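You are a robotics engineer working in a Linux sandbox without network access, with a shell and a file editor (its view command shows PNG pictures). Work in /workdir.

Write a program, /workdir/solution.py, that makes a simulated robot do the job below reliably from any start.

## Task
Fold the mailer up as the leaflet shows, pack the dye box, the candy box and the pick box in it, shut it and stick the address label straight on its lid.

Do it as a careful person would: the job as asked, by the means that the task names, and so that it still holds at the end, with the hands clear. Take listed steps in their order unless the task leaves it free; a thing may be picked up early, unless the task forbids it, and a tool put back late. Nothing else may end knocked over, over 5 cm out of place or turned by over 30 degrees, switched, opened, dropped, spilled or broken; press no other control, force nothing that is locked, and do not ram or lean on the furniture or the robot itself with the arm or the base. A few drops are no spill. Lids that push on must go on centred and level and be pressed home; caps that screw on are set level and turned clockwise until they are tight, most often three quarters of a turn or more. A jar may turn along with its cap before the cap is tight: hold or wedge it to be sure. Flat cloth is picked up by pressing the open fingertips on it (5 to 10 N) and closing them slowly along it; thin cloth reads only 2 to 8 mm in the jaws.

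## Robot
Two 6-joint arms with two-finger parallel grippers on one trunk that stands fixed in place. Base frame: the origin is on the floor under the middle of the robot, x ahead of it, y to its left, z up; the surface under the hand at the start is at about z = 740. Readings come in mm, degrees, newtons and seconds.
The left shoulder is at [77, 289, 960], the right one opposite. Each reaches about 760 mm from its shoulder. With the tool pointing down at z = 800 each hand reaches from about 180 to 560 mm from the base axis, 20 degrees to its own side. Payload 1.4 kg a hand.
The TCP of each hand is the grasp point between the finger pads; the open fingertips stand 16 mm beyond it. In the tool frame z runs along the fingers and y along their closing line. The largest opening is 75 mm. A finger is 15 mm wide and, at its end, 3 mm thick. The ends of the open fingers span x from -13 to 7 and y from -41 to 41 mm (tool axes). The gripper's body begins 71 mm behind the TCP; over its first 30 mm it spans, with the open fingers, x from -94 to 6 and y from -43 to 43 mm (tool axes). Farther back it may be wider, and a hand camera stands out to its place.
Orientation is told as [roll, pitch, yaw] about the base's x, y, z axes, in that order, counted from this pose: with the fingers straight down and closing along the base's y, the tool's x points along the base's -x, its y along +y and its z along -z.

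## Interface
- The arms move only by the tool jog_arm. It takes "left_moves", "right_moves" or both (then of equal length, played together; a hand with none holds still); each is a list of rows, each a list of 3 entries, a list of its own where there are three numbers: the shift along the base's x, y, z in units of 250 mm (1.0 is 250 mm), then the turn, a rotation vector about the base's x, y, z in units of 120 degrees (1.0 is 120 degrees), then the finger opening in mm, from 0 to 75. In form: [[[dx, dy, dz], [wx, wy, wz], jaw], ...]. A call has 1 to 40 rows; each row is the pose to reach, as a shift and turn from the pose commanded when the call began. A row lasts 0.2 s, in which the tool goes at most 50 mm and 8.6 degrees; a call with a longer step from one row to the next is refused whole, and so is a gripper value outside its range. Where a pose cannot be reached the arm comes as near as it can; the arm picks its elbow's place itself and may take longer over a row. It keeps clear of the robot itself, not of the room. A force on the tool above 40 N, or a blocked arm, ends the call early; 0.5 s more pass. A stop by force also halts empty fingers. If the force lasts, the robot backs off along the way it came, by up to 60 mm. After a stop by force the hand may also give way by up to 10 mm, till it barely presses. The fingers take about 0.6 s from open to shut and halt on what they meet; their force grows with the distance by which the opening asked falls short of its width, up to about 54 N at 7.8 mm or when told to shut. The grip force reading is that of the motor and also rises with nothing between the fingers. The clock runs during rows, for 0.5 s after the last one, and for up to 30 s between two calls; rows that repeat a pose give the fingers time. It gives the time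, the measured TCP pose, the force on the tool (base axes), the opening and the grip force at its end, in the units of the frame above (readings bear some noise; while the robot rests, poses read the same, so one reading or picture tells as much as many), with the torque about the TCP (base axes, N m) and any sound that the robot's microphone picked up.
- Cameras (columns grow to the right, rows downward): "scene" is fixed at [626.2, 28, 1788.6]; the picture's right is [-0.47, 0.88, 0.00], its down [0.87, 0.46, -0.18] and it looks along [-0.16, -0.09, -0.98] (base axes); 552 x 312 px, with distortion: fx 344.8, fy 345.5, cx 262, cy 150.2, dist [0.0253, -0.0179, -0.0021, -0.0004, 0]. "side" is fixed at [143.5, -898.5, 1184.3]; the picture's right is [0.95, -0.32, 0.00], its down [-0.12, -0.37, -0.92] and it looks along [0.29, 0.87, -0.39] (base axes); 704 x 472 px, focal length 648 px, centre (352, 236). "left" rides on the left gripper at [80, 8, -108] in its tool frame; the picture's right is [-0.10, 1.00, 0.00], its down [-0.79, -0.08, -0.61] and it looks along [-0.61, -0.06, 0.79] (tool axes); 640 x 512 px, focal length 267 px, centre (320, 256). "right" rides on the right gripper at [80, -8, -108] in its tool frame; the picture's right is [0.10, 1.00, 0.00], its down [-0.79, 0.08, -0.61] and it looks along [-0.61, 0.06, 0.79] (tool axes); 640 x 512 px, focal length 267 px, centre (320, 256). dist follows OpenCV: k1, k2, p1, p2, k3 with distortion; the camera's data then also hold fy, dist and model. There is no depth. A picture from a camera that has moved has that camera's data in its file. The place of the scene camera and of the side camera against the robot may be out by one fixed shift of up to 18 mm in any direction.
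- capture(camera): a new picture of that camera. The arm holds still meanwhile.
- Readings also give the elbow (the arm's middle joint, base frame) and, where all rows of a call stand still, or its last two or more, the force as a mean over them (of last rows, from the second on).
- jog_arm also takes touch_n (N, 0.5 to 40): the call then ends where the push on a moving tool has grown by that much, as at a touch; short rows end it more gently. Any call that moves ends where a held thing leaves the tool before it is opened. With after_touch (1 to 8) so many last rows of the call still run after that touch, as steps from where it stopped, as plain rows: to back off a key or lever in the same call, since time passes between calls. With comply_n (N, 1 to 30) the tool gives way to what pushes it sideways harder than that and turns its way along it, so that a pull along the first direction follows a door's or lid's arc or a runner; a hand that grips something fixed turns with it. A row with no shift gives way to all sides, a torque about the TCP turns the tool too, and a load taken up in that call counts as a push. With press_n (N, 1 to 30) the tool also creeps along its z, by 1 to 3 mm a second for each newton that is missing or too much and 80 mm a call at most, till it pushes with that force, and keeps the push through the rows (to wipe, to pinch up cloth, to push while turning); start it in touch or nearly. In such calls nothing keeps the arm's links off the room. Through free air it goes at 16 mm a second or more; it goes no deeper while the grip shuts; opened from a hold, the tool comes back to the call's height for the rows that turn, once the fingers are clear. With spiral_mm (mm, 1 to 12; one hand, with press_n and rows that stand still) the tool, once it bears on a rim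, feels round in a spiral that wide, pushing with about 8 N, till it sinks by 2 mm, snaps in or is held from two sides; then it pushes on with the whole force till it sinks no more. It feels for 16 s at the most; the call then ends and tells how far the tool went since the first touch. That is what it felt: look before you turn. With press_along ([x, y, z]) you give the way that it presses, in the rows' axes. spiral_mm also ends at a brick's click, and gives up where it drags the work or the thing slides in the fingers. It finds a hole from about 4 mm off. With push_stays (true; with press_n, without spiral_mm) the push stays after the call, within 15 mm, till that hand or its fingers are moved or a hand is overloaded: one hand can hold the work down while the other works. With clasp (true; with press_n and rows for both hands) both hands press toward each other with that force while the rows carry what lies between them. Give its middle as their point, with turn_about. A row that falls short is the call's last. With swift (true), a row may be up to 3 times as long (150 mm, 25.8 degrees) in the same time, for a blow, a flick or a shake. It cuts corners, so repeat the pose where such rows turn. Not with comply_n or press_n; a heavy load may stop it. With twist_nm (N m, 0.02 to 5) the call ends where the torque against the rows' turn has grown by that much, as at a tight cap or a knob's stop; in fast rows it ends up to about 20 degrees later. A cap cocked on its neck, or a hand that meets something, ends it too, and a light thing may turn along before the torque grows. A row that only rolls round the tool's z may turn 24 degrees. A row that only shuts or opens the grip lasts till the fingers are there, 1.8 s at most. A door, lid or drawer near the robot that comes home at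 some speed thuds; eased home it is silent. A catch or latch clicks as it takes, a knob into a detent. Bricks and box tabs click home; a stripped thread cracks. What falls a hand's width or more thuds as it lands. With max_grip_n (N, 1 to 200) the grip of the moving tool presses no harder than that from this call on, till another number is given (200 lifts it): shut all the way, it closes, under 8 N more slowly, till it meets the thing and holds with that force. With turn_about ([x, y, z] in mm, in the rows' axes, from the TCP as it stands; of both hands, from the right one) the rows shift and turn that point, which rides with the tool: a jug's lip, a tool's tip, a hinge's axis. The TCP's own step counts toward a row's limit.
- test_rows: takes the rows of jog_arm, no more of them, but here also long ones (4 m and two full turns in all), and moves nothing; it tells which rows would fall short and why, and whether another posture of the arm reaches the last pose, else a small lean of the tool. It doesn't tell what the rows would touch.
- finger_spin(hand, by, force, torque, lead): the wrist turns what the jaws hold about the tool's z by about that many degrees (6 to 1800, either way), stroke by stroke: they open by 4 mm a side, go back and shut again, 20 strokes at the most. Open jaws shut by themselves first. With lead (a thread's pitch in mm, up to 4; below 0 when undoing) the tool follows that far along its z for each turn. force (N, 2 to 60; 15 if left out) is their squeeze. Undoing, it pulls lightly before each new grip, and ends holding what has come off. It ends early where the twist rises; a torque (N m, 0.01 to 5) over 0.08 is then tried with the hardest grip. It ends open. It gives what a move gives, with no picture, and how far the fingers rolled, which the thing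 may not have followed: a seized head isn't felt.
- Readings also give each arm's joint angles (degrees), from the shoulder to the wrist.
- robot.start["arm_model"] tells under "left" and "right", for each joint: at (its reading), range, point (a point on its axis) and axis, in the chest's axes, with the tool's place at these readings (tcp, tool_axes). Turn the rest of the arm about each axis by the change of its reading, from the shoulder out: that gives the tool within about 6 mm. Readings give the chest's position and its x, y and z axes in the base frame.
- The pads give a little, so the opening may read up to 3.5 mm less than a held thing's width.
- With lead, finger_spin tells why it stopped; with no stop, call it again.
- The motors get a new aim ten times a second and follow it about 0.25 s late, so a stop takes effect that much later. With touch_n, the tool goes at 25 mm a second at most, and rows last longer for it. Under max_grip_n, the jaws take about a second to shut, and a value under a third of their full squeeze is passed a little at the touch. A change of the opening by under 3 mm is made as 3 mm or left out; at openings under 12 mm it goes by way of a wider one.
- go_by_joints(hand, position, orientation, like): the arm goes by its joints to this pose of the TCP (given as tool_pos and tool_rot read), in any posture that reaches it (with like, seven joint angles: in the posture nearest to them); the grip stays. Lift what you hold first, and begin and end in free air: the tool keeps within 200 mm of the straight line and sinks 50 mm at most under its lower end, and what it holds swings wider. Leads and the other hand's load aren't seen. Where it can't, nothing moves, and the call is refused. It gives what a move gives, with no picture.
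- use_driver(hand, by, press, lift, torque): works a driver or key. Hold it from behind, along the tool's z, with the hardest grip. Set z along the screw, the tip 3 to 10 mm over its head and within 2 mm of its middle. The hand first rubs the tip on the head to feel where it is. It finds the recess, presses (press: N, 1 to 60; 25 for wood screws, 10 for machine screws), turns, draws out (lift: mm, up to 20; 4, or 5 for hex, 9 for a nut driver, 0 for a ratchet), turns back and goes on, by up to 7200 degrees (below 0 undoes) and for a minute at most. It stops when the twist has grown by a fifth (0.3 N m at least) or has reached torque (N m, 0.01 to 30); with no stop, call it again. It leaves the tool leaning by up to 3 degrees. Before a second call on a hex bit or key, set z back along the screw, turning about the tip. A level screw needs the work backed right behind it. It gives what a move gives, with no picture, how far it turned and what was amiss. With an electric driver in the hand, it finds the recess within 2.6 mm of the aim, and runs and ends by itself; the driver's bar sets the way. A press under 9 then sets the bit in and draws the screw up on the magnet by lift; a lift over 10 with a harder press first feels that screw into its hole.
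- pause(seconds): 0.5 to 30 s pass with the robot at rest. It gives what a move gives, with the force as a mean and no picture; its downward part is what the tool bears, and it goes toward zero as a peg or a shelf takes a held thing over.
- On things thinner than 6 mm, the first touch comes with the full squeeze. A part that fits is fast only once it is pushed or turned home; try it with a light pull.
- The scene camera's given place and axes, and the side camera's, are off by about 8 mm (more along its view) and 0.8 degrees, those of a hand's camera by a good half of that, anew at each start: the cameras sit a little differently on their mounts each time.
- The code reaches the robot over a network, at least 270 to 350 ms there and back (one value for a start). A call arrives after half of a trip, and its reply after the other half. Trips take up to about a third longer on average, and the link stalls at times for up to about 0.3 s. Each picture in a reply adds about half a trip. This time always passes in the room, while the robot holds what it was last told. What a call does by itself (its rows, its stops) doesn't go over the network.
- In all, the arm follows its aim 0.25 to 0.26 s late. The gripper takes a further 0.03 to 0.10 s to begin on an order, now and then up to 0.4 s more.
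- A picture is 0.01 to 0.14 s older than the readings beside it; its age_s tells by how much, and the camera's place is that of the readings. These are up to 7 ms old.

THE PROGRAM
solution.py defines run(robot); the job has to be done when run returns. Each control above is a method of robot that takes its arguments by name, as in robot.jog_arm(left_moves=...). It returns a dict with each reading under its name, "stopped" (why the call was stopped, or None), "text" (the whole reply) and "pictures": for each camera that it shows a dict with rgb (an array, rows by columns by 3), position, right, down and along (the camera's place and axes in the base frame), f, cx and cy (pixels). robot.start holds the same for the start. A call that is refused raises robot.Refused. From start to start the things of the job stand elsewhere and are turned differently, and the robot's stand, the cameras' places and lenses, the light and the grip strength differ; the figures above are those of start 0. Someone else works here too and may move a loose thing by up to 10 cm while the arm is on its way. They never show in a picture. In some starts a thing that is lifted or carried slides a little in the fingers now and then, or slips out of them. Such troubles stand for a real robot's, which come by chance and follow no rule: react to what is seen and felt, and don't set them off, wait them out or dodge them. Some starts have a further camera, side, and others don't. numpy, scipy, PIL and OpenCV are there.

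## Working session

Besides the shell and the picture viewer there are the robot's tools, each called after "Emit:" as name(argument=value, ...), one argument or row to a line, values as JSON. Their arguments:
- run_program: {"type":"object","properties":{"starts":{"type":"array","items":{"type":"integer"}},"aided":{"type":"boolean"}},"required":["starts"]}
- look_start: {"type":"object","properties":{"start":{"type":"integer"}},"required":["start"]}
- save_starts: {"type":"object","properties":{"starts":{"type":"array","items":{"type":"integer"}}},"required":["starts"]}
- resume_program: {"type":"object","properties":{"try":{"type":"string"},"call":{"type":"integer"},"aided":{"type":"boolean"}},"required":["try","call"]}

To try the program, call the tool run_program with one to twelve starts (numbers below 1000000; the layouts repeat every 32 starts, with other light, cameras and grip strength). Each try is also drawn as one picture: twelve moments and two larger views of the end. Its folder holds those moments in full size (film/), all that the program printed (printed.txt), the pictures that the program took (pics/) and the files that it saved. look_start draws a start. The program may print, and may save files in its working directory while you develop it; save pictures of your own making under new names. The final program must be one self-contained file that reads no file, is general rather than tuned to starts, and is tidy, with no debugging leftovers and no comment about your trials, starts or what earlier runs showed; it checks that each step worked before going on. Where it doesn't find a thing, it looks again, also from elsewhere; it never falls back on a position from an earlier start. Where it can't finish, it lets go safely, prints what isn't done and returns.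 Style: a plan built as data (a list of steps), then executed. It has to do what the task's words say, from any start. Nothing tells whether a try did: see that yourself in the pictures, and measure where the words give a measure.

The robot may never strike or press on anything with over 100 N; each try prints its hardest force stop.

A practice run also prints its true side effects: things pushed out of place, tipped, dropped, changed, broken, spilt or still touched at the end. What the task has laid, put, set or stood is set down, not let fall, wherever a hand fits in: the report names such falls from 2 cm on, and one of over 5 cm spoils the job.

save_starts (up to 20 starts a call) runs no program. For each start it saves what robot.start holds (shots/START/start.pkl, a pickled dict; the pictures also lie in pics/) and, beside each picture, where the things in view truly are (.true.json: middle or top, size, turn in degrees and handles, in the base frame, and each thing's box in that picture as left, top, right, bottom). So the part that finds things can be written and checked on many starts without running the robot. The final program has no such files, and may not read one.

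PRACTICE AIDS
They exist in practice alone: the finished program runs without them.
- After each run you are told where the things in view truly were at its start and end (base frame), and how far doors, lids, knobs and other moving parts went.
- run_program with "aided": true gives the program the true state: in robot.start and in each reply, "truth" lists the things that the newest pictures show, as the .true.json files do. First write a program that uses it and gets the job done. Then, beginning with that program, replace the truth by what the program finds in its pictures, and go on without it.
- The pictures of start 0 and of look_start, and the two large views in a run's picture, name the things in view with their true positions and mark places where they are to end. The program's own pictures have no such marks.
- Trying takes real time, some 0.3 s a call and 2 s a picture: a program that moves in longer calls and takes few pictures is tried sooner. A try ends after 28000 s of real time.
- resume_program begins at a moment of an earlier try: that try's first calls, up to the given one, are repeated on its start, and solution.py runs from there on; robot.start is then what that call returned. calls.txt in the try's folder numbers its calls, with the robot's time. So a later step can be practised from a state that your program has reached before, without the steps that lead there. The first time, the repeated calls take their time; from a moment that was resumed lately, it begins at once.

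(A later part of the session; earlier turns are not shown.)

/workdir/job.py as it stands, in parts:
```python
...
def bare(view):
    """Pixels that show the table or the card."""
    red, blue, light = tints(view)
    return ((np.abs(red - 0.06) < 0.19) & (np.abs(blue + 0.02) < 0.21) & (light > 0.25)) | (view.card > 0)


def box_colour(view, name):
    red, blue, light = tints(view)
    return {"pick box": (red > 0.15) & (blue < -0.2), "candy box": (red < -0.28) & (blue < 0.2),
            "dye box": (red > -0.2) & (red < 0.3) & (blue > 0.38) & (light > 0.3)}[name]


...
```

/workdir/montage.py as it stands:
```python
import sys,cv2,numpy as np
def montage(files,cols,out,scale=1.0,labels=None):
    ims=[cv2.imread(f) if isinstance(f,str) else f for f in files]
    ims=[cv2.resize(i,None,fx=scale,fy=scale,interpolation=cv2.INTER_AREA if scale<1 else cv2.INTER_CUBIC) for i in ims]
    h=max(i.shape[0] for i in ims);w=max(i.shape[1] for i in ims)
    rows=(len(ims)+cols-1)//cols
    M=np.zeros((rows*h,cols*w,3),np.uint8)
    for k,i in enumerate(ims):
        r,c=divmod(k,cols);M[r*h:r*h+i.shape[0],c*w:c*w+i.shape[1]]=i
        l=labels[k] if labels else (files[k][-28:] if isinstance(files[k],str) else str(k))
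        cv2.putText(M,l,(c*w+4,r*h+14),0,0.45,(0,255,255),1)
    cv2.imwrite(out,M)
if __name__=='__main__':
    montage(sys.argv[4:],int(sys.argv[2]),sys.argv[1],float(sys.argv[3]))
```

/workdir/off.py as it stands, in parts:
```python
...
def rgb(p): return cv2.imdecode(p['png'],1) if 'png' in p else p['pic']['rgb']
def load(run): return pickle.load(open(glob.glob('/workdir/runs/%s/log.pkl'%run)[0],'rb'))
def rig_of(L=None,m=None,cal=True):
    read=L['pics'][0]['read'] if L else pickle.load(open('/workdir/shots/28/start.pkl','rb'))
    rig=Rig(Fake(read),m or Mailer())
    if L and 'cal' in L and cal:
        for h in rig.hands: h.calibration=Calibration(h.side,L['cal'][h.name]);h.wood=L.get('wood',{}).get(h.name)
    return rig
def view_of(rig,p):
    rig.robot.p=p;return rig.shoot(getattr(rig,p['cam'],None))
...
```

Emit:
resume_program(
  try="114_start18",
  call=406,
  aided=true,
)

```text
start 18: the program ran to its end; ended at 1301 s after 235 calls; force stops 0; side effects: none; picture: runs/128_start18/film.png
truly, at the start (base frame, mm): mailer middle [354.0, -52.0, 741.0], turned -74.0 degrees; dye box middle [370.0, 246.0, 748.0], turned -12.0 degrees; mailer inside top [357.0, -51.0, 743.0], turned -74.0 degrees; candy box middle [491.0, 242.0, 748.0], turned -127.0 degrees; pick box middle [468.0, -352.0, 748.0], turned 160.0 degrees; address label middle [573.0, -320.0, 815.0], turned -86.0 degrees; mailer left outer wall middle [315.0, 81.0, 741.0], turned to -0.0 degrees (shut 90.0, open 0.0); mailer left wall top middle [305.0, 118.0, 741.0], turned to 0.0 degrees (shut 90.0, open 0.0); mailer left inner wall middle [294.0, 154.0, 741.0], turned to 0.0 degrees (shut 90.0, open 0.0); mailer left back ear middle [408.0, 95.0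, 741.0], turned to 0.0 degrees (shut 90.0, open 0.0); mailer left front ear middle [230.0, 43.0, 741.0], turned to -0.0 degrees (shut 90.0, open 0.0); mailer back wall middle [444.0, -27.0, 741.0], turned to -0.0 degrees (shut 90.0, open 0.0); mailer front wall middle [263.0, -78.0, 741.0], turned to 0.0 degrees (shut 90.0, open 0.0); mailer left lid wing middle [500.0, 112.0, 741.0], turned to 0.0 degrees (shut 90.0, open 0.0); mailer lid middle [533.0, -1.0, 741.0], turned to -0.0 degrees (shut 90.0, open 0.0); mailer right outer wall middle [392.0, -186.0, 741.0], turned to -0.0 degrees (shut 90.0, open 0.0)
truly, at the end (base frame, mm): mailer middle [400.0, -42.0, 741.0], turned -92.0 degrees; dye box middle [302.0, 236.0, 748.0], turned -96.0 degrees; mailer inside top [404.0, -42.0, 743.0], turned -92.0 degrees; candy box middle [397.0, -39.0, 767.0], turned 177.0 degrees; pick box middle [397.0, -45.0, 751.0], turned 177.0 degrees; address label middle [573.0, -320.0, 815.0], turned -86.0 degrees; fresh egg middle [318.0, 406.0, 772.0], turned -90.0 degrees; fresh egg middle [390.0, 406.0, 772.0], turned -90.0 degrees; fresh egg middle [318.0, 468.0, 772.0], turned -90.0 degrees; mailer right lid wing middle [456.0, -162.0, 869.0], turned to 0.5 degrees (shut 90.0, open 0.0); pulp tray middle [354.0, 468.0, 749.0], turned -90.0 degrees; mailer right wall top middle [396.0, -142.0, 812.0], turned to 88.7 degrees (shut 90.0, open 0.0); fresh egg middle [318.0, 530.0, 772.0], turned -90.0 degrees; mailer right front ear middle [363.0, -141.0, 775.0], turned to 89.5 degrees (shut 90.0, open 0.0); mailer right outer wall middle [396.0, -145.0, 777.0], turned to 89.6 degrees (shut 90.0, open 0.0); mailer right inner wall middle [396.0, -138.0, 777.0], turned to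 90.7 degrees (shut 90.0, open 0.0)
truly, parts that move: mailer left outer wall turns from 90 (shut) to 0 (open) degrees: -0 at the start, -0 to 90.3 on the way, 89.6 at the end; mailer left wall top turns from 90 (shut) to 0 (open) degrees: 0 at the start, 0 to 98 on the way, 82.8 at the end; mailer left inner wall turns from 90 (shut) to 0 (open) degrees: 0 at the start, 0 to 109.5 on the way, 96.6 at the end; mailer left back ear turns from 90 (shut) to 0 (open) degrees: 0 at the start, 0 to 98.4 on the way, 89.5 at the end; mailer left front ear turns from 90 (shut) to 0 (open) degrees: -0 at the start, -0 to 90.2 on the way, 89.5 at the end; mailer back wall turns from 90 (shut) to 0 (open) degrees: -0 at the start, -0 to 89.2 on the way, 89.2 at the end; mailer front wall turns from 90 (shut) to 0 (open) degrees: 0 at the start, 0 to 89.3 on the way, 89.3 at the end; mailer left lid wing turns from 90 (shut) to 0 (open) degrees: 0 at the start, 0 to 1.1 on the way, 1 at the end
resumed 114_start18_11_406_829.6.pkl dt 0.4
   look 0 n 411 share 0.56 
 press_home:1736 rCC p1 tip [98.3 21.3 23. ] jaw 14.6 F [-4. -0. 16.] M [385.0, -31.0, 743.0] -96.0 RIW=90 RWT=89
 press_home:1744 r p2 tip [92.1 30.  96. ] jaw 19.6 F [ 0.  0. -2.] M [385.0, -31.0, 743.0] -96.0 RIW=90 RWT=89
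11 fold_right_wall n422 t863 M 379,-36,-97 d-6,-5,-1 LBE=98 RIW=90 RWT=89 ROW=90
   look 3 n 424 share 0.60 
   look 4 n 437 share 0.63 
 press_home:1736 l p5 tip [94.5 29.7 33.6] jaw 16.9 F [-13.   4.  26.] M [399.0, -34.0, 741.0] -91.0 LIW=87 LWT=80
 press_home:1742 l p6 tip [96.6 32.4 33.7] jaw 8.8 F [-9.  2. 22.] M [400.0, -35.0, 741.0] -91.0 LIW=110 LWT=71
 press_home:1742 l p7 tip [97.3 27.3 26. ] jaw 13.9 F [-3.  2. 12.] M [401.0, -35.0, 741.0] -91.0 LIW=109 LWT=70
 press_home:1742 l p8 tip [95.8 26.9 26. ] jaw 8.4 F [-3.  3. 11.] M [401.0, -35.0, 741.0] -91.0 LIW=106 LWT=74
 press_home:1742 lCC p9 tip [95.7 25.6 24.6] jaw 14.4 F [ 0. -1.  8.] M [401.0, -35.0, 741.0] -91.0 LIW=97 LWT=83
 press_home:1744 l p10 tip [92.6 29.7 95.5] jaw 20.4 F [ 0. -0. -3.] M [401.0, -35.0, 741.0] -91.0 LIW=97 LWT=83
12 fold_left_wall n460 t931 M 394,-36,-90 d-7,-1,1 LIW=97 LBE=90 LWT=83 LOW=90
   look 11 n 462 share 0.62 
   into 0 0
   slip 2.0 0.0
   look 15 n 480 share 0.65 
   into 684 0
13 pack_box n482 t974 M 398,-45,-92 d-2,-3,-0 
   look 17 n 485 share 0.69 
   into 0 0
   slip 1.0 -2.0
   look 21 n 503 share 0.67 
   into 1984 0
14 pack_box n505 t1020 M 398,-46,-92 d-2,-4,-0 
   look 23 n 507 share 0.67 
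   into 0 0
   slip 79.0 38.0
   look 27 n 526 share 0.65 
   into 0 0
   slip -64.0 -32.0
   look 32 n 547 share 0.64 
   into 196 0
   slip 82.0 34.0
   look 37 n 568 share 0.67 
   into 0 0
   slip 79.0 32.0
   look 42 n 589 share 0.67 
   into 208 0
   slip 69.0 30.0
   look 47 n 610 share 0.68 
   into 0 0
   slip 62.0 32.0
Could not pack the dye box: the dye box does not get into the mailer
   n 629 ['pack_box:2063']
FAILED 15 n 639 RuntimeError('step') []
end M 397,-47,-92 d-3,-5,-0 LIW=97 LBE=90 LWT=83 LOW=90 RIW=91 RWT=89 ROW=90 RBE=90 RFE=90 LFE=90 BW=89 FW=89 real 459
```

```bash
cd /workdir; python3 -c "
from off import *
L=load('128_start18');rig=rig_of(L)
for i in (20,26,31,22,33,43): print(i,L['pics'][i]['cam'],[(t['name'],t['centre'],t['yaw']) for t in L['pics'][i]['truth'] if 'box' in t['name']])
ims=[]
for i,name in ((20,'candy box'),(26,'dye box'),(33,'dye box')):
    v=view_of(rig,L['pics'][i]);im=v.rgb[...,::-1].copy();ims.append(im[60:400,100:540])
    w=(box_colour(v,name).astype(np.float32)-bare(v))*v.open;ims.append(np.dstack([np.uint8(127+120*w)]*3)[60:400,100:540])
montage(ims,2,'v/a.png',1.2,list('abcdef'))"; grep -n -A22 "^def box_colour" src/d_view*.py; grep -n -A8 "^def bare" src/d_view*.py; grep -n "^BOX" src/*.py
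```

```text
20 left [('dye box', [302.0, 287.0, 748.0], -90.0), ('candy box', [368.0, -41.0, 862.0], 177.0), ('pick box', [397.0, -45.0, 751.0], 177.0)]
26 left [('dye box', [315.0, -31.0, 860.0], 170.0), ('candy box', [397.0, -39.0, 767.0], 177.0), ('pick box', [397.0, -45.0, 751.0], 177.0)]
31 left [('dye box', [373.0, -36.0, 863.0], 179.0), ('candy box', [397.0, -39.0, 767.0], 177.0), ('pick box', [397.0, -45.0, 751.0], 177.0)]
22 left [('dye box', [302.0, 287.0, 748.0], -90.0), ('candy box', [397.0, -39.0, 767.0], 177.0), ('pick box', [397.0, -45.0, 751.0], 177.0)]
33 left [('dye box', [299.0, 236.0, 748.0], -97.0), ('candy box', [397.0, -39.0, 767.0], 177.0), ('pick box', [397.0, -45.0, 751.0], 177.0)]
43 left [('dye box', [300.0, 236.0, 748.0], -97.0), ('candy box', [397.0, -39.0, 767.0], 177.0), ('pick box', [397.0, -45.0, 751.0], 177.0)]
src/d_view2.py:33:def box_colour(view, name):
src/d_view2.py-34-    red, blue, light = tints(view)
src/d_view2.py-35-    return {"pick box": (red > 0.15) & (blue < -0.2), "candy box": (red < -0.28) & (blue < 0.2),
src/d_view2.py-36-            "dye box": (red > -0.2) & (red < 0.3) & (blue > 0.38) & (light > 0.3)}[name]
src/d_view2.py-37-
src/d_view2.py-38-
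src/d_view2.py-39-def find_box(views, name, chart):
src/d_view2.py-40-    """A box that lies on the table, known by its size, its colour and the eye printed on it: its place, or None."""
src/d_view2.py-41-    length, width = BOXES[name]
src/d_view2.py-42-    table = chart.merge(views, bare, BOX_HEIGHT - 4)
src/d_view2.py-43-    other = chart.merge(views, lambda view: ~bare(view), BOX_HEIGHT - 4)
src/d_view2.py-44-    colour = chart.merge(views, lambda view: box_colour(view, name), BOX_HEIGHT - 4)
src/d_view2.py-45-    eye = chart.merge(views, lambda view: tints(view)[1] > 0.22, BOX_HEIGHT)
src/d_view2.py-46-    top = [rectangle(length + 2, width + 2)]
src/d_view2.py-47-    layers = [(other, 1, top, []), (np.minimum(2 * colour, 1), 0.6, top, []), (table, 0.8, [rectangle(length + 26, width + 26)], top),
src/d_view2.py-48-              (np.minimum(1.5 * eye, 1), 0.5, [rectangle(20, 20) + (0.27 * length, 0, 0)], [])]
src/d_view2.py-49-    place, _ = chart.match(layers, range(0, 360, 6))
src/d_view2.py-50-    place, shares = chart.match(layers, place.yaw + np.arange(-4, 5, 2))
src/d_view2.py-51-    return place if (shares > (0.55, 0.3, 0.45, 0.35)).all() else None
src/d_view2.py-52-
src/d_view2.py-53-
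src/d_view2.py-54-def find_label(views, chart):
src/d_view2.py-55-    """The label on its feeder: its place (v points from its free end to the feeder), or None."""
src/d_view2.py:27:def bare(view):
src/d_view2.py-28-    """Pixels that show the table or the card."""
src/d_view2.py-29-    red, blue, light = tints(view)
src/d_view2.py-30-    return ((np.abs(red - 0.06) < 0.19) & (np.abs(blue + 0.02) < 0.21) & (light > 0.25)) | (view.card > 0)
src/d_view2.py-31-
src/d_view2.py-32-
src/d_view2.py-33-def box_colour(view, name):
src/d_view2.py-34-    red, blue, light = tints(view)
src/d_view2.py-35-    return {"pick box": (red > 0.15) & (blue < -0.2), "candy box": (red < -0.28) & (blue < 0.2),
src/d_view2.py:5:BOX_HEIGHT = 16
src/d_view2.py:6:BOXES = {"pick box": (90, 45), "candy box": (80, 50), "dye box": (85, 52)}
```

View /workdir/v/a.png

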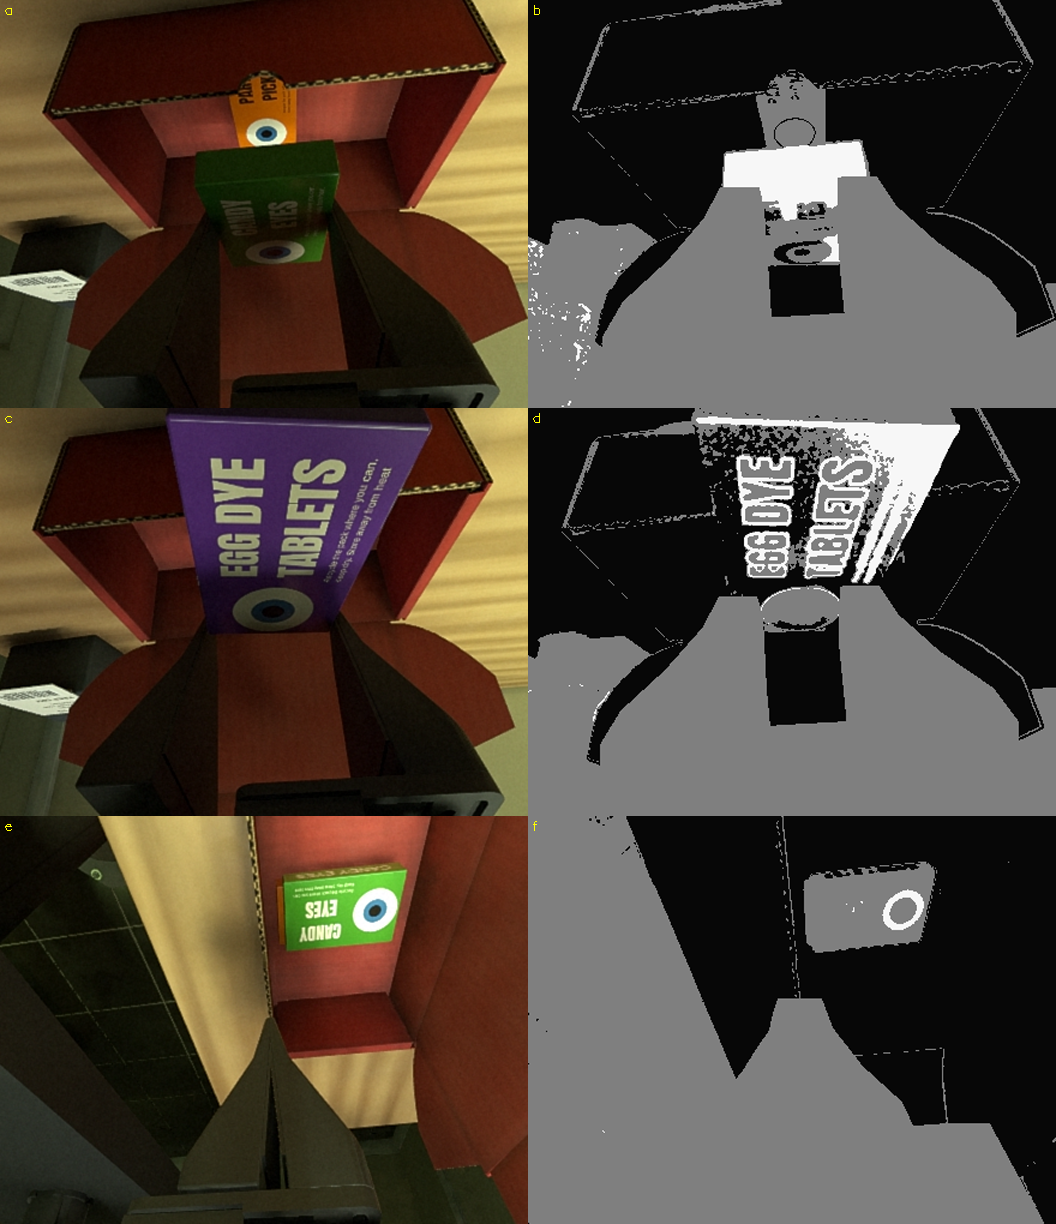

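```bash
cd /workdir; ls; wc -l src/*.py; cat src/j_pack.py
```

```text
__pycache__
build.py
calfit.py
chk.py
cl.py
comp.py
dev.py
dry.py
ed.py
ev.py
exp.py
geo.py
job.py
kin.py
lib.py
montage.py
ms.py
off.py
old
ops.py
ops2.py
ops3.py
ops4.py
ops5.py
ops6.py
ops7.py
ops8.py
ops9.py
pics
probe_an.py
rect.py
reg.py
rig.py
runs
shots
solution.py
src
start0
states
survey.py
t.py
t2.py
t3.py
t4.py
t5.py
tops.py
truths.py
v
vis.py
   117 src/a_geometry.py
   374 src/b_arm.py
   126 src/c_mailer.py
   261 src/d_view.py
   111 src/d_view2.py
   109 src/e_rig.py
    97 src/f_survey.py
   100 src/g_place.py
   147 src/h_fold.py
   362 src/i_fold.py
   263 src/j_pack.py
   133 src/k_shut.py
    81 src/l_label.py
    63 src/z_plan.py
  2344 total


# ---------------------------------------------------------------- the boxes

PACKING_LEAN = 27      # this keeps the hand clear of the front wall and the wrist clear of the lid


def box_grip(name, lean, flip=0, offset=0):
    """The open fingers round a box, in the box's frame."""
    return Spot(rz(flip) @ (offset, 0, 3.5), rz(flip) @ ry(lean) @ rz(90), BOXES[name][1] + 20).raised()


def packing_grip(name, flip=0):
    return box_grip(name, PACKING_LEAN, flip, 4)


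def box_demand(job, hand, name, grip, avoid):
    outline, card = dense([rectangle(*BOXES[name])], 30), job.mailer.surface()
    standing = card[card[:, 2] > TABLE + 30]
    return Demand(job, done_by(hand, [grip, grip.shifted(z=70)]), outline, outline * 1.3, avoid, standing if len(standing) else None)


def others(job, name):
    return [box_outline(other, place) for other, place in job.boxes.items() if other != name]


def nearest_hand(job, place):
    return job.rig.left if place.y > 0 else job.rig.right


def look_for_box(job, hand, name):
    """Finds a box anew from close by, or else from farther up."""
    last = job.boxes[name]
    for distance, radius in ((230, 130), (340, 260)):
        view = job.picture_of(hand, last, 0, distance)
        view.hide(job.mailer.polygons() if job.angle("back wall") > 45 else [], 2)
        place = find_box([view], name, Chart.around(last, radius, 2.5))
        if place:
            job.boxes[name] = place
            if place.distance(last) < 60:
                return
            return look_for_box(job, hand, name)
    raise Trouble(f"the {name} is not to be found")


def box_way(hand, grip, here, goal):
    """Places from here to a goal, turning the way round that the wrist allows, and the joints' least leeway on it."""
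    short = wrap(goal.yaw - here.yaw)
    ways = [[Frame(*values) for values in np.linspace((here.x, here.y, here.yaw), (goal.x, goal.y, here.yaw + turn), 10)]
            for turn in (short, short - math.copysign(360, short))]
    return max(((way, min(2, *(hand.leeway([grip], place) for place in way))) for way in ways), key=lambda choice: choice[1])


def holds_box(hand, name):
    return abs(hand.opening - BOXES[name][1] + 1) < 5


def take_box(job, hand, name, grip):
    """Grips a box, unless it has gone from its place meanwhile. Returns the hold, in the box's frame, or None."""
    place = job.boxes[name]
    with hand.working_in(place):
        hand.travel(grip.shifted(z=80), rest=1)
        view = job.rig.shoot(hand)
        if view.cover([box_outline(name, place) + (0, 0, BOX_HEIGHT)], (0.3 - bare(view)) * view.open) < 0:
            return None
        miss = hand.miss(grip.shifted(z=22), 120)
        hand.go(grip.shifted(*miss), speed=40, rest=1)
        hand.go(replace(grip, grip=0).shifted(*miss), rest=6, max_grip_n=24)
        if holds_box(hand, name):
            return replace(grip, tip=hand.spot().tip, grip=0)
        hand.grip(grip.jaw, max_grip_n=200)
        hand.go(grip.shifted(z=80), speed=100)


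def set_box_down(job, hand, name, hold, floor=0):
    """Lowers a box to its place in the hand's frame and lets go. Tells whether the fingers still had it there."""
    if holds_box(hand, name):
        miss = hand.miss(hold.shifted(z=floor + 10))
        hand.go(hold.shifted(*miss).shifted(z=floor).pressing(2), speed=20, rest=1)
    came = holds_box(hand, name)
    job.boxes[name] = Frame(*hand.true_pose()[0][:2], hand.frame.yaw)
    hand.grip(BOXES[name][1] + 12, max_grip_n=200)
    hand.go(hold.opened(hand.jaw).shifted(z=floor / 2 + 40).backed(65), speed=100)
    return came


def slip(job, hand, name, hold):
    """How far a box has slid along the fingers' pads, and by how much it has swung between them."""
    view, spot = job.rig.shoot(hand), hand.spot()
    worth = (box_colour(view, name).astype(np.float32) - bare(view)) * view.open
    length, width = BOXES[name]
    block = corners((-length / 2, length / 2), (-width / 2, width / 2), (0, BOX_HEIGHT)) - hold.tip - (0, 0, 5)

    def score(values):
        points = (block + (values[0], 0, 0)) @ ry(values[1]).T + (0, 0, 5)
        points = hand.frame.to_base((points @ hold.turn @ spot.turn.T + spot.tip) @ hand.mirror)
        return view.cover([points[cv2.convexHull(view.project(points).astype(np.float32), returnPoints=False).ravel()]], worth)

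    return climb(score, max(corners(range(-32, 33, 8), range(-75, 76, 15)), key=score), (4, 8))[0]


def move_box(job, hand, name, grip, goal):
    """Picks a box up and sets it down elsewhere on the table. Tells whether it came along."""
    way, hold = box_way(hand, grip, job.boxes[name], goal)[0], take_box(job, hand, name, grip)
    if not hold:
        return False
    hand.follow([hand.command(hold.shifted(z=28), place) for place in way], speed=120)
    with hand.working_in(goal):
        return set_box_down(job, hand, name, hold)


def rake(job, hand, name):
    """Draws a far box toward the shoulder with the fingertips."""
    frame = facing(hand, job.boxes[name])
    behind = frame.to_local(box_outline(name, job.boxes[name]))[:, 1].max() + 16
    pull = np.clip(math.hypot(frame.x - 60, frame.y - 300 * hand.side) - 450, 50, 130) + 16
    spots = [Spot((0, behind, 4), rx(lean), 36).raised() for lean in range(10, 46, 3)]
    spot = next((spot for spot in spots if hand.leeway([spot, spot.shifted(z=40)], frame) > 2), spots[-1])
    with hand.working_in(frame):
        hand.travel(spot.shifted(v=-60, z=100))
        hand.go(spot.shifted(z=40), rest=1)
        hand.go(spot, speed=40, rest=1)
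        hand.go(spot.shifted(v=-pull), speed=40, rest=1)
        hand.go(spot.shifted(v=14 - pull), spot.shifted(v=14 - pull, z=80), speed=80)
    job.boxes[name] = Frame(*frame.to_base((0, 16 - pull, 0))[:2], job.boxes[name].yaw)


def packing_demands(job, hand, name):
    """What each of the two grips asks by which a box can go straight into the mailer."""
    near = job.table.clear_of(others(job, name))
    return {flip: box_demand(job, hand, name, packing_grip(name, flip), near) for flip in (0, 180)}


def best_parking(job, hand, name, area):
    """A grip on a box and a place for it outside an area, from where it can be packed; None if it is too far to take."""
    here, near, outside = job.boxes[name], job.table.clear_of(others(job, name)), job.table.clear_of(area)
    grips = [box_grip(name, lean, flip) for lean in range(-40, 41, 10) for flip in (0, 180)]
    takes = sorted(((demand.cost(here) + 20 * (1 - grip.turn[2, 2]), grip, demand) for grip in grips
                    for demand in [box_demand(job, hand, name, grip, near)] if demand.margins(here)[0] > 2), key=lambda take: take[0])
    if not takes:
        return None
    packing, outline, options = packing_demands(job, hand, name), dense([rectangle(*BOXES[name])], 30), []
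    for x, y in corners(np.arange(job.table.front + 35, 700, 15), hand.side * np.arange(60, 520, 15)):
        crossing = job.table.room(np.linspace((here.x, here.y), (x, y), 12)).min()
        for place in [Frame(x, y, yaw) for yaw in range(0, 180, 30) if crossing > 25 and outside(vec((x, y))) > 15]:
            points = place.to_base(outline)
            spare = min(outside(points).min() + 10, near(points).min() - 8, job.table.room(points).min(), job.table.inset(points).min())
            if spare > 5:
                cost = min(demand.cost(place) for demand in packing.values())
                options.append((cost + max(0, 30 - spare) ** 2 / 8 + max(0, 60 - crossing) ** 2 / 20 + place.distance(here) / 40, place))
    if not options:
        raise Trouble(f"there is no room for the {name}")
    choices = [(cost + taking + demand.cost(turned), grip, turned) for cost, place in sorted(options, key=lambda option: option[0])[:80]
               for taking, grip, demand in takes[:8] for turned in (place, Frame(place.x, place.y, place.yaw + 180))]
    return min(sorted(choices, key=lambda choice: choice[0])[:100],
               key=lambda choice: choice[0] - 10 * box_way(hand, choice[1], here, choice[2])[1])[1:]


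def park_box(job, name, area):
    """Sees to it that a box lies outside an area and ready to be packed. Returns the hand that reaches it."""
    hand, outside, parked = nearest_hand(job, job.boxes[name]), job.table.clear_of(area), False
    rest(hand.other)
    for _ in range(8):
        look_for_box(job, hand, name)
        place = job.boxes[name]
        ready = max(demand.margins(place).min() for demand in packing_demands(job, hand, name).values()) > 1.5
        if parked or ready and outside(dense([box_outline(name, place)])).min() > 0:
            return hand
        choice = best_parking(job, hand, name, area)
        if choice:
            parked = move_box(job, hand, name, *choice)
        else:
            rake(job, hand, name)
    raise Trouble(f"the {name} cannot be set aside")


def work_area(job, spots):
    """Polygons that cover the blank's way to its place for the work at these spots, and the low hands in all the later work."""
    free, rig = job.table.clear_of([]), job.rig
    standing = job.mailer.changed(**{"front wall": 90, "back wall": 90})
    stages = [(spots, None), (front_wall_work(rig.right), None), (ear_work(job), None), (roll_work(rig.right), standing),
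              (roll_work(rig.left), standing.changed(**{"right outer wall": 90}))]
    area, place = [], job.mailer
    for work, mailer in stages:
        demand = mailer_demand(job, work, mailer, free)
        place = best_station(job, demand, place)
        way = [job.mailer] + route(job, place) if work is spots else [place]
        area += [polygon for each in way for polygon in (mailer or job.mailer).changed((each.x, each.y, each.yaw)).polygons()]
        area += [place.to_base(rectangle(24, 24) + point) for point in demand.low]
    return area


def park_boxes(job, area):
    def distance(name):
        place = job.boxes[name]
        return math.hypot(place.x - 60, abs(place.y) - 300)

    for name in sorted(job.boxes, key=distance):
        park_box(job, name, area)
    for hand in job.rig.hands:
        rest(hand)


def put_in_mailer(job, hand, name):
    """Sets a box down in the middle of the mailer, on those already there. If it slips in the fingers, it goes back."""
    demands, here = packing_demands(job, hand, name), job.boxes[name]
    flip = min(demands, key=lambda each: demands[each].cost(here))
    hold = take_box(job, hand, name, packing_grip(name, flip))
    if not hold:
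        return
    with hand.working_in(here):
        hand.go(hold.shifted(z=100), speed=80)
    with hand.working_in(Frame(*job.mailer.to_base((0, -2, 0))[:2], job.mailer.yaw + 90 * hand.side - flip)):
        hand.travel(hold.shifted(z=55).backed(65), 150, rest=1)
        slid, swung = slip(job, hand, name, hold) if holds_box(hand, name) else (0, 0)
        print("   slip", slid, swung)
        if abs(slid) < 9 and abs(swung) < 16:
            hand.go(hold.shifted(z=85), speed=80)
            set_box_down(job, hand, name, hold, 2 * HALF + BOX_HEIGHT * len(job.packed))
            return
    with hand.working_in(here):
        hand.travel(hold.shifted(z=100), 150)
        hand.go(hold.shifted(u=np.clip(swung, -30, 30), z=50), speed=80)
        set_box_down(job, hand, name, hold)


def look_into_mailer(job, hand, name):
    """How many square mm of a box's colour show within the mailer, and how many stick out over its front wall."""
    view, chart = job.picture(hand, INTO), Chart.around(job.mailer, 180, 2.0)
    colour = ndimage.binary_opening(chart.lay(view, box_colour(view, name) * view.open, LID_HINGE[2]) > 0.5, np.ones((2, 2)))
    return [4 * int((colour & (chart.draw([job.mailer.to_base(area)]) > 0)).sum())
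            for area in (rectangle(190, 116), rectangle(150, 36, shift=-81))]


def push_box_in(hand):
    """Pushes a box that has come to lie on the front wall back, so that it slides into the mailer."""
    spots = [Spot((0, v, z), rx(PACKING_LEAN), 16) for v, z in ((-120, 120), (-120, 77), (-46, 77), (-38, 62), (-46, 120))]
    hand.travel(spots[0])
    hand.go(*spots[1:], speed=40)


def pack_box(job, name):
    hand, near = nearest_hand(job, job.boxes[name]), job.mailer.distance(job.boxes[name]) < 200
    for _ in range(6):
        rest(hand.other)
        job.look(hand, BEFORE)
        inside, over = look_into_mailer(job, hand, name) if near else (0, 0)
        print("   into", inside, over)
        if over > 150:
            push_box_in(hand)
        elif inside > 400:
            job.packed.append(name)
            del job.boxes[name]
            return
        else:
            rest(hand)
            hand, near = park_box(job, name, [job.mailer.to_base(rectangle(300, 170))]), True
            put_in_mailer(job, hand, name)
    raise Trouble(f"the {name} does not get into the mailer")


def packing_work(job):
    return [(hand, Spot((0, -8, height), rx(PACKING_LEAN), 60)) for hand in job.rig.hands for height in (20, 100)]
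```

```bash
cd /workdir; cat src/d_view2.py; cat off.py; cat exp.py; cat dev.py
```

```text
# ---------------------------------------------------------------- the table, the boxes and the label

BOX_HEIGHT = 16
BOXES = {"pick box": (90, 45), "candy box": (80, 50), "dye box": (85, 52)}
LABEL, LABEL_HEIGHT = 95, 75
CLUTTER = 75        # what stands on the table is taken to be this high
TRUNK = 150.0       # the robot's own foot reaches this far ahead


def wood_colour(views, blank):
    """Red, blue and light of the table round the blank, as one camera shows them."""
    chart = Chart(cell=8.0)
    shape = chart.draw(blank.polygons())
    ring = cv2.dilate(shape, np.ones((11, 11))) > cv2.dilate(shape, np.ones((5, 5)))
    pixels = [np.dstack([chart.lay(view, image) for image in (view.red, view.blue, view.light)])
              [ring & (chart.lay(view, view.open) > 0.9)] for view in views]
    return np.median(np.vstack(pixels), axis=0)


def tints(view):
    """How much redder, bluer and lighter than the table each pixel is."""
    return view.red - view.wood[0], view.blue - view.wood[1], view.light / view.wood[2]


def bare(view):
    """Pixels that show the table or the card."""
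    red, blue, light = tints(view)
    return ((np.abs(red - 0.06) < 0.19) & (np.abs(blue + 0.02) < 0.21) & (light > 0.25)) | (view.card > 0)


def box_colour(view, name):
    red, blue, light = tints(view)
    return {"pick box": (red > 0.15) & (blue < -0.2), "candy box": (red < -0.28) & (blue < 0.2),
            "dye box": (red > -0.2) & (red < 0.3) & (blue > 0.38) & (light > 0.3)}[name]


def find_box(views, name, chart):
    """A box that lies on the table, known by its size, its colour and the eye printed on it: its place, or None."""
    length, width = BOXES[name]
    table = chart.merge(views, bare, BOX_HEIGHT - 4)
    other = chart.merge(views, lambda view: ~bare(view), BOX_HEIGHT - 4)
    colour = chart.merge(views, lambda view: box_colour(view, name), BOX_HEIGHT - 4)
    eye = chart.merge(views, lambda view: tints(view)[1] > 0.22, BOX_HEIGHT)
    top = [rectangle(length + 2, width + 2)]
    layers = [(other, 1, top, []), (np.minimum(2 * colour, 1), 0.6, top, []), (table, 0.8, [rectangle(length + 26, width + 26)], top),
              (np.minimum(1.5 * eye, 1), 0.5, [rectangle(20, 20) + (0.27 * length, 0, 0)], [])]
    place, _ = chart.match(layers, range(0, 360, 6))
    place, shares = chart.match(layers, place.yaw + np.arange(-4, 5, 2))
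    return place if (shares > (0.55, 0.3, 0.45, 0.35)).all() else None


def find_label(views, chart):
    """The label on its feeder: its place (v points from its free end to the feeder), or None."""
    def white(view):
        _, blue, light = tints(view)
        return cv2.morphologyEx(((blue > 0.27) & (light > 0.65)).astype(np.uint8), cv2.MORPH_CLOSE, np.ones((7, 7)))

    paper = chart.merge(views, white, LABEL_HEIGHT)
    dark = chart.merge(views, lambda view: (tints(view)[2] < 0.55) & ~bare(view), LABEL_HEIGHT)
    sheet = [rectangle(LABEL, LABEL)]
    layers = [(paper, 1, sheet, []), (paper, -1, [rectangle(LABEL + 24, LABEL + 24)], sheet),
              (dark, 0.6, [rectangle(120, 118, shift=35)], sheet)]
    place, _ = chart.match(layers, range(-138, -41, 6))
    place, (inside, outside, feeder) = chart.match(layers, place.yaw + np.arange(-4, 4.1, 0.5))
    return place if inside - outside > 0.45 and feeder > 0.35 else None


def signed_distance(mask, cell):
    return ((ndimage.distance_transform_edt(mask) - ndimage.distance_transform_edt(mask == 0)) * cell).astype(np.float32)


def box_outline(name, place, margin=0):
    return place.to_base(rectangle(BOXES[name][0] + 2 * margin, BOXES[name][1] + 2 * margin))


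class Table:
    """Where the table top is and what stands on it, apart from the mailer and the boxes."""

    def __init__(self, views, blank, boxes, label):
        self.chart = chart = Chart()
        free = (chart.merge(views, bare) > 0.4) | (cv2.dilate(chart.draw(blank.polygons()), np.ones((3, 3))) > 0)
        pieces, _ = ndimage.label(ndimage.binary_opening(free, np.ones((3, 3))))
        free = pieces == np.bincount(pieces.ravel())[1:].argmax() + 1
        self.front = max(TRUNK, np.median([row[cells].min() for row, cells in zip(chart.x, free) if cells.sum() > 50]))
        top = np.zeros(free.shape, np.uint8)
        cv2.fillConvexPoly(top, cv2.convexHull(cv2.findNonZero((free & (chart.x >= self.front)).astype(np.uint8))), 1)
        loose = chart.draw([box_outline(name, place, 15) for name, place in boxes.items()])
        covered = ndimage.binary_closing(ndimage.binary_erosion(top, iterations=3) & ~free & (loose == 0), np.ones((6, 6)))
        feeder = chart.draw([label.to_base(rectangle(LABEL, LABEL)), label.to_base(rectangle(120, 118, shift=35))])
        self.taken = ndimage.binary_opening(covered, np.ones((5, 5))) | (feeder > 0)
        self.to_things, self.to_edge = signed_distance(~self.taken, chart.cell), signed_distance(top, chart.cell)

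    def clutter(self):
        """Points on top of what stands on the table."""
        points = np.dstack([self.chart.x, self.chart.y, np.full_like(self.chart.x, TABLE + CLUTTER)])
        return points[::7, ::7][self.taken[::7, ::7]]

    def clear_of(self, polygons):
        """A function that tells how far points are from these polygons."""
        distances = signed_distance(self.chart.draw(polygons) == 0, self.chart.cell)
        return lambda points: sample(distances, self.chart.index(points), 500.0) if polygons else np.full(len(points), 500.0)

    def room(self, points):
        """How far these points are from the nearest thing that stands on the table."""
        return sample(self.to_things, self.chart.index(points), 500.0)

    def inset(self, points):
        """How far within the table's edge these points are."""
        return sample(self.to_edge, self.chart.index(points), -100.0)
"""offline helpers (development only)"""
import sys,pickle,glob,time
sys.path.insert(0,'/workdir')
import numpy as np,cv2,job,truths
from job import *
from montage import montage
np.set_printoptions(precision=1,suppress=True,linewidth=200)
class Fake:
    class Refused(Exception): pass
    def __init__(s,read): s.start=read
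    def capture(s,camera): return {**s.p['read'],'pictures':{camera:{'rgb':rgb(s.p),**s.p['pic']}}}
def rgb(p): return cv2.imdecode(p['png'],1) if 'png' in p else p['pic']['rgb']
def load(run): return pickle.load(open(glob.glob('/workdir/runs/%s/log.pkl'%run)[0],'rb'))
def rig_of(L=None,m=None,cal=True):
    read=L['pics'][0]['read'] if L else pickle.load(open('/workdir/shots/28/start.pkl','rb'))
    rig=Rig(Fake(read),m or Mailer())
    if L and 'cal' in L and cal:
        for h in rig.hands: h.calibration=Calibration(h.side,L['cal'][h.name]);h.wood=L.get('wood',{}).get(h.name)
    return rig
def view_of(rig,p):
    rig.robot.p=p;return rig.shoot(getattr(rig,p['cam'],None))
def true_blank(s):
    t=truths.truth(s%32)['mailer'];return Mailer(*t['centre'][:2],t['yaw'])
def drawn(view,polys,col=(0,255,255),im=None,s=1):
    if im is None:
        im=view.rgb[...,::-1].copy();im[view.open==0]//=2;im=cv2.resize(im,None,fx=s,fy=s,interpolation=cv2.INTER_CUBIC)
    for p in polys:
        o=view.outline(p)
        if len(o): cv2.polylines(im,[(((o+.5)*s-.5)*8).astype(np.int32)],True,col,1,cv2.LINE_AA,3)
    return im
def survey108(s):
    L=load('108_start%d'%s);L['cal'],b=pickle.load(open('/workdir/v/cal108.pkl','rb'))[s];b=Mailer(*b);rig=rig_of(L,b)
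    return rig,b,[view_of(rig,p) for p in L['pics'] if p['cam']!='scene']
def state(run,i):
    j,i,n,T=pickle.load(open(glob.glob('/workdir/states/%s_%02d_*.pkl'%(run,i))[0],'rb'));j.rig.robot=Fake(j.rig.last);return j
def angles(p): return {t['name'][7:]:t['now'] for t in p['truth'] or [] if t['name'].startswith('mailer ') and 'now' in t}
def moves(run,a,b,hand=None):
    """print the calls a..b: fingertip in the mailer's frame, push, opening"""
    L=load(run);rig=rig_of(L);ms=L['moves']
    for k,m in enumerate(ms):
        if a<=m['n']<=b:
            looks=[l for l in L['looks'] if L['pics'][l['pic']]['n']<m['n']]
            fr=looks[-1]['seen'] if looks else HOME;rig.last=m['read'];nxt=ms[min(k+1,len(ms)-1)];s=''
            for h in rig.hands:
                moved=k==0 or np.abs(vec(*m['read'][h.name+'_tool_pos'])-ms[k-1]['read'][h.name+'_tool_pos']).max()>.5 or abs(m['read'][h.name+'_opening']-ms[k-1]['read'][h.name+'_opening'])>.5
                if (hand is None and moved) or h.name==hand:
                    h.frame=fr;h.aim=nxt['aim'][h.name];sp=h.spot()
                    s+=' %s tip %s jaw %.1f push %s F %s'%(h.name[0],sp.tip.round(1),h.opening,h.push().round(),vec(*m['read'][h.name+'_contact_force']).round())
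            print(m['n'],'%.0f'%m['read']['time'],[w for w in m['where'] if w.split(':')[0] not in('go','follow','send','call')][-1],s,m['read'].get('heard') or '',str(m['read']['stopped'] or '')[:40])
def show_looks(run,pics,out='v/a.png',cols=2,scale=.8):
    L=load(run);rig=rig_of(L);ims=[]
    for i in pics:
        p=L['pics'][i];v=view_of(rig,p);ls=[l for l in L['looks'] if l['pic']==i]
        ims.append(drawn(v,(ls[0]['seen'] if ls else p['mailer']).polygons()) if p['cam'] in('left','right') else v.rgb[...,::-1].copy())
    montage(ims,cols,out,scale,['%d n%d %s'%(i,L['pics'][i]['n'],L['pics'][i]['cam']) for i in pics])
def looks(run):
    L=load(run)
    print(' | '.join('%d n%d %.2f '%(l['pic'],L['pics'][l['pic']]['n'],l['share'])+' '.join('%s %.0f/%.0f'%(''.join(w[0] for w in n.split()),l['seen'].angles[n],angles(L['pics'][l['pic']]).get(n,np.nan)) for n in l['spans']) for l in L['looks']))
import dev,job,traceback
from dev import *
WATCH={'shut_lid':('side',),'take_label':('side','hand'),'stick_label':('side','hand'),'fold_flap':('side',),'press_home':('side',)}
_follow=Hand.follow
def follow(hand,*a,**k):
    heard=_follow(hand,*a,**k);st=[f for f in traceback.extract_stack() if f.filename.endswith('job.py')]
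    names=[f.name for f in st]
    for f in st:
        if f.name in WATCH and not {'rest','look','held_by_front','picture'}&set(names):
            j=J[0];n0=len(PICS)
            tell(j,' %s:%d %s%s'%(f.name,f.lineno,hand.name[0],'C'*heard.count('click')),hand,[hand.name if c=='hand' else c for c in WATCH[f.name]],{'press_home':(hand.name+' wall top',hand.name+' inner'),'take_label':(),'stick_label':()}.get(f.name,('lid','flap')))
            if 'label' in f.name: print('      L',T['address label']['centre'],T['address label']['yaw'])
    return heard
Hand.follow=follow
def run(robot): dev.main(robot,override=True,attempts=1,verbose=True)
"""development wrapper: logging and truth (not part of the final program)"""
import sys,pickle,time,traceback,os,glob,re
sys.path.insert(0,'/workdir')
import numpy as np
import job
from job import *
np.set_printoptions(precision=1,suppress=True,linewidth=200)
T={};NOW={};PICS=[];MOVES=[];LOOKS=[];N=[0];J=[None];CFG=dict(override=False,last=99,verbose=False,attempts=2)
RUN=os.path.basename(os.getcwd());START=int(RUN.split('start')[-1].split('_')[0]) if 'start' in RUN else -1
def short(n): return ''.join(w[0] for w in n.split()).upper()
_call=Rig.call
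def call(self,control,**a):
    N[0]+=1
    r=_call(self,control,**a)
    read={k:v for k,v in self.last.items() if k not in('pictures','truth','text')}
    if control=='capture':
        NOW.clear()
        for t in r.get('truth') or []: T[t['name']]=NOW[t['name']]=t
        PICS.append(dict(cam=a['camera'],pic={k:v for k,v in r['pictures'][a['camera']].items() if k!='rgb'},read=read,n=N[0],truth=r.get('truth'),
                         png=cv2.imencode('.png',r['pictures'][a['camera']]['rgb'])[1],mailer=copy.deepcopy(J[0].mailer) if J[0] else None))
    else: MOVES.append(dict(n=N[0],control=control,kw={k:v for k,v in a.items() if not k.endswith('moves')},read=read,aim={h.name:h.aim for h in self.hands},
                            where=[f.name+':%d'%f.lineno for f in traceback.extract_stack()[-8:-1] if f.filename.endswith('job.py')]))
    if r.get('heard') and 'click' not in r['heard']: print('   heard',N[0],r['heard'][:60])
    return r
Rig.call=call
def true_angles(src=None): return {k[7:]:t['now'] for k,t in (src or NOW).items() if k.startswith('mailer ') and 'now' in t}
_locate=job.locate
def locate(views,mailer,spans,*a,**k):
    t0=time.process_time();seen,share=_locate(views,mailer,spans,*a,**k);tr=true_angles()
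    LOOKS.append(dict(pic=len(PICS)-1,prior=copy.deepcopy(mailer),spans=spans,args=(a,k),seen=copy.deepcopy(seen),share=share,cpu=time.process_time()-t0))
    bad=[n for n in spans if n in tr and abs(tr[n]-seen.angles[n])>5]
    if bad or share<.55 or CFG['verbose']: print('   look',len(PICS)-1,'n',N[0],'share %.2f'%share,' '.join('%s %.0f/%.0f'%(short(n),seen.angles[n],tr.get(n,np.nan)) for n in spans))
    if CFG['override']:
        for n in bad: seen.angles[n]=tr[n]
    return seen,share
job.locate=locate
_let_go=job.let_go
def let_go(j):
    print('   n',N[0],[f.name+':%d'%f.lineno for f in traceback.extract_tb(sys.exc_info()[2])][1:4])
    try: j.rig.call('capture',camera='scene')
    except Trouble: pass
    _let_go(j)
job.let_go=let_go
def save(**k):
    j=J[0];pickle.dump(dict(pics=PICS,moves=MOVES,looks=LOOKS,cal={h.name:h.calibration.values for h in j.rig.hands},wood={h.name:h.wood for h in j.rig.hands},**k),open('log.pkl','wb'))
def keep(j,i):
    robot,last=j.rig.robot,j.rig.last;j.rig.robot=None;j.rig.last={k:v for k,v in last.items() if k not in('pictures','truth')}
    os.makedirs('/workdir/states',exist_ok=True)
    pickle.dump((j,i,N[0],T),open('/workdir/states/%s_%02d_%d_%.1f.pkl'%(RUN,i,N[0],last['time']),'wb'));j.rig.robot,j.rig.last=robot,last
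def restore(robot):
    t=robot.start['time'];c=[]
    for f in glob.glob('/workdir/states/*_start%d_*.pkl'%START):
        c.append((abs(float(f[:-4].split('_')[-1])-t),f))
    f=min(c)[1];j,i,N[0],tt=pickle.load(open(f,'rb'));T.update(tt);j.rig.robot,j.rig.last=robot,robot.start
    print('resumed',os.path.basename(f),'dt %.1f'%min(c)[0]);return j,i
def state(j):
    m=j.mailer;t=T.get('mailer');s='M %.0f,%.0f,%.0f'%(m.x,m.y,m.yaw)
    if t: s+=' d%.0f,%.0f,%.0f'%(m.x-t['centre'][0],m.y-t['centre'][1],wrap(m.yaw-t['yaw']))
    return s
def main(robot,**cfg):
    CFG.update(cfg);first=0
    if robot.start['time']>1: j,first=restore(robot)
    else: j=Job(robot)
    J[0]=j;old=true_angles(T) if T else {};t0=time.time()
    try:
        for i,step in list(enumerate(PLAN))[first:CFG['last']+1]:
            if i>first: keep(j,i)
            if not perform(j,*step,attempts=CFG['attempts']): raise RuntimeError('step')
            new=true_angles(T) if T else {}
            print(i,step[1].__name__,'n%d t%.0f'%(N[0],j.rig.last['time']),state(j),' '.join('%s=%.0f'%(short(k),v) for k,v in new.items() if abs(v-old.get(k,0))>3));old=new
        keep(j,i+1)
    except Exception as e:
        print('FAILED',i,'n',N[0],repr(e)[:250],[f.name+':%d'%f.lineno for f in traceback.extract_tb(e.__traceback__)][2:])
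    for c in ('scene','side'):
        try: j.rig.call('capture',camera=c)
        except Trouble: pass
    print('end',state(j),' '.join('%s=%.0f'%(short(k),v) for k,v in true_angles(T).items() if abs(v)>3),'real %.0f'%(time.time()-t0));save()
def tell(j,tag,hand=None,cams=('side','scene'),only=None):
    a={}
    for c in cams:
        try: j.rig.call('capture',camera=c);a.update(true_angles())
        except Trouble: pass
    s=''
    if hand:
        sp=hand.spot();s='tip %s jaw %.1f F %s'%(sp.tip.round(1),hand.opening,vec(*j.rig.last[hand.name+'_contact_force']).round())
    t=T['mailer'];print(tag,'p%d'%(len(PICS)-1),s,'M',t['centre'],t['yaw'],' '.join('%s=%.0f'%(short(k),v) for k,v in sorted(a.items()) if abs(v)>3 and (only is None or any(o in k for o in only))))
```

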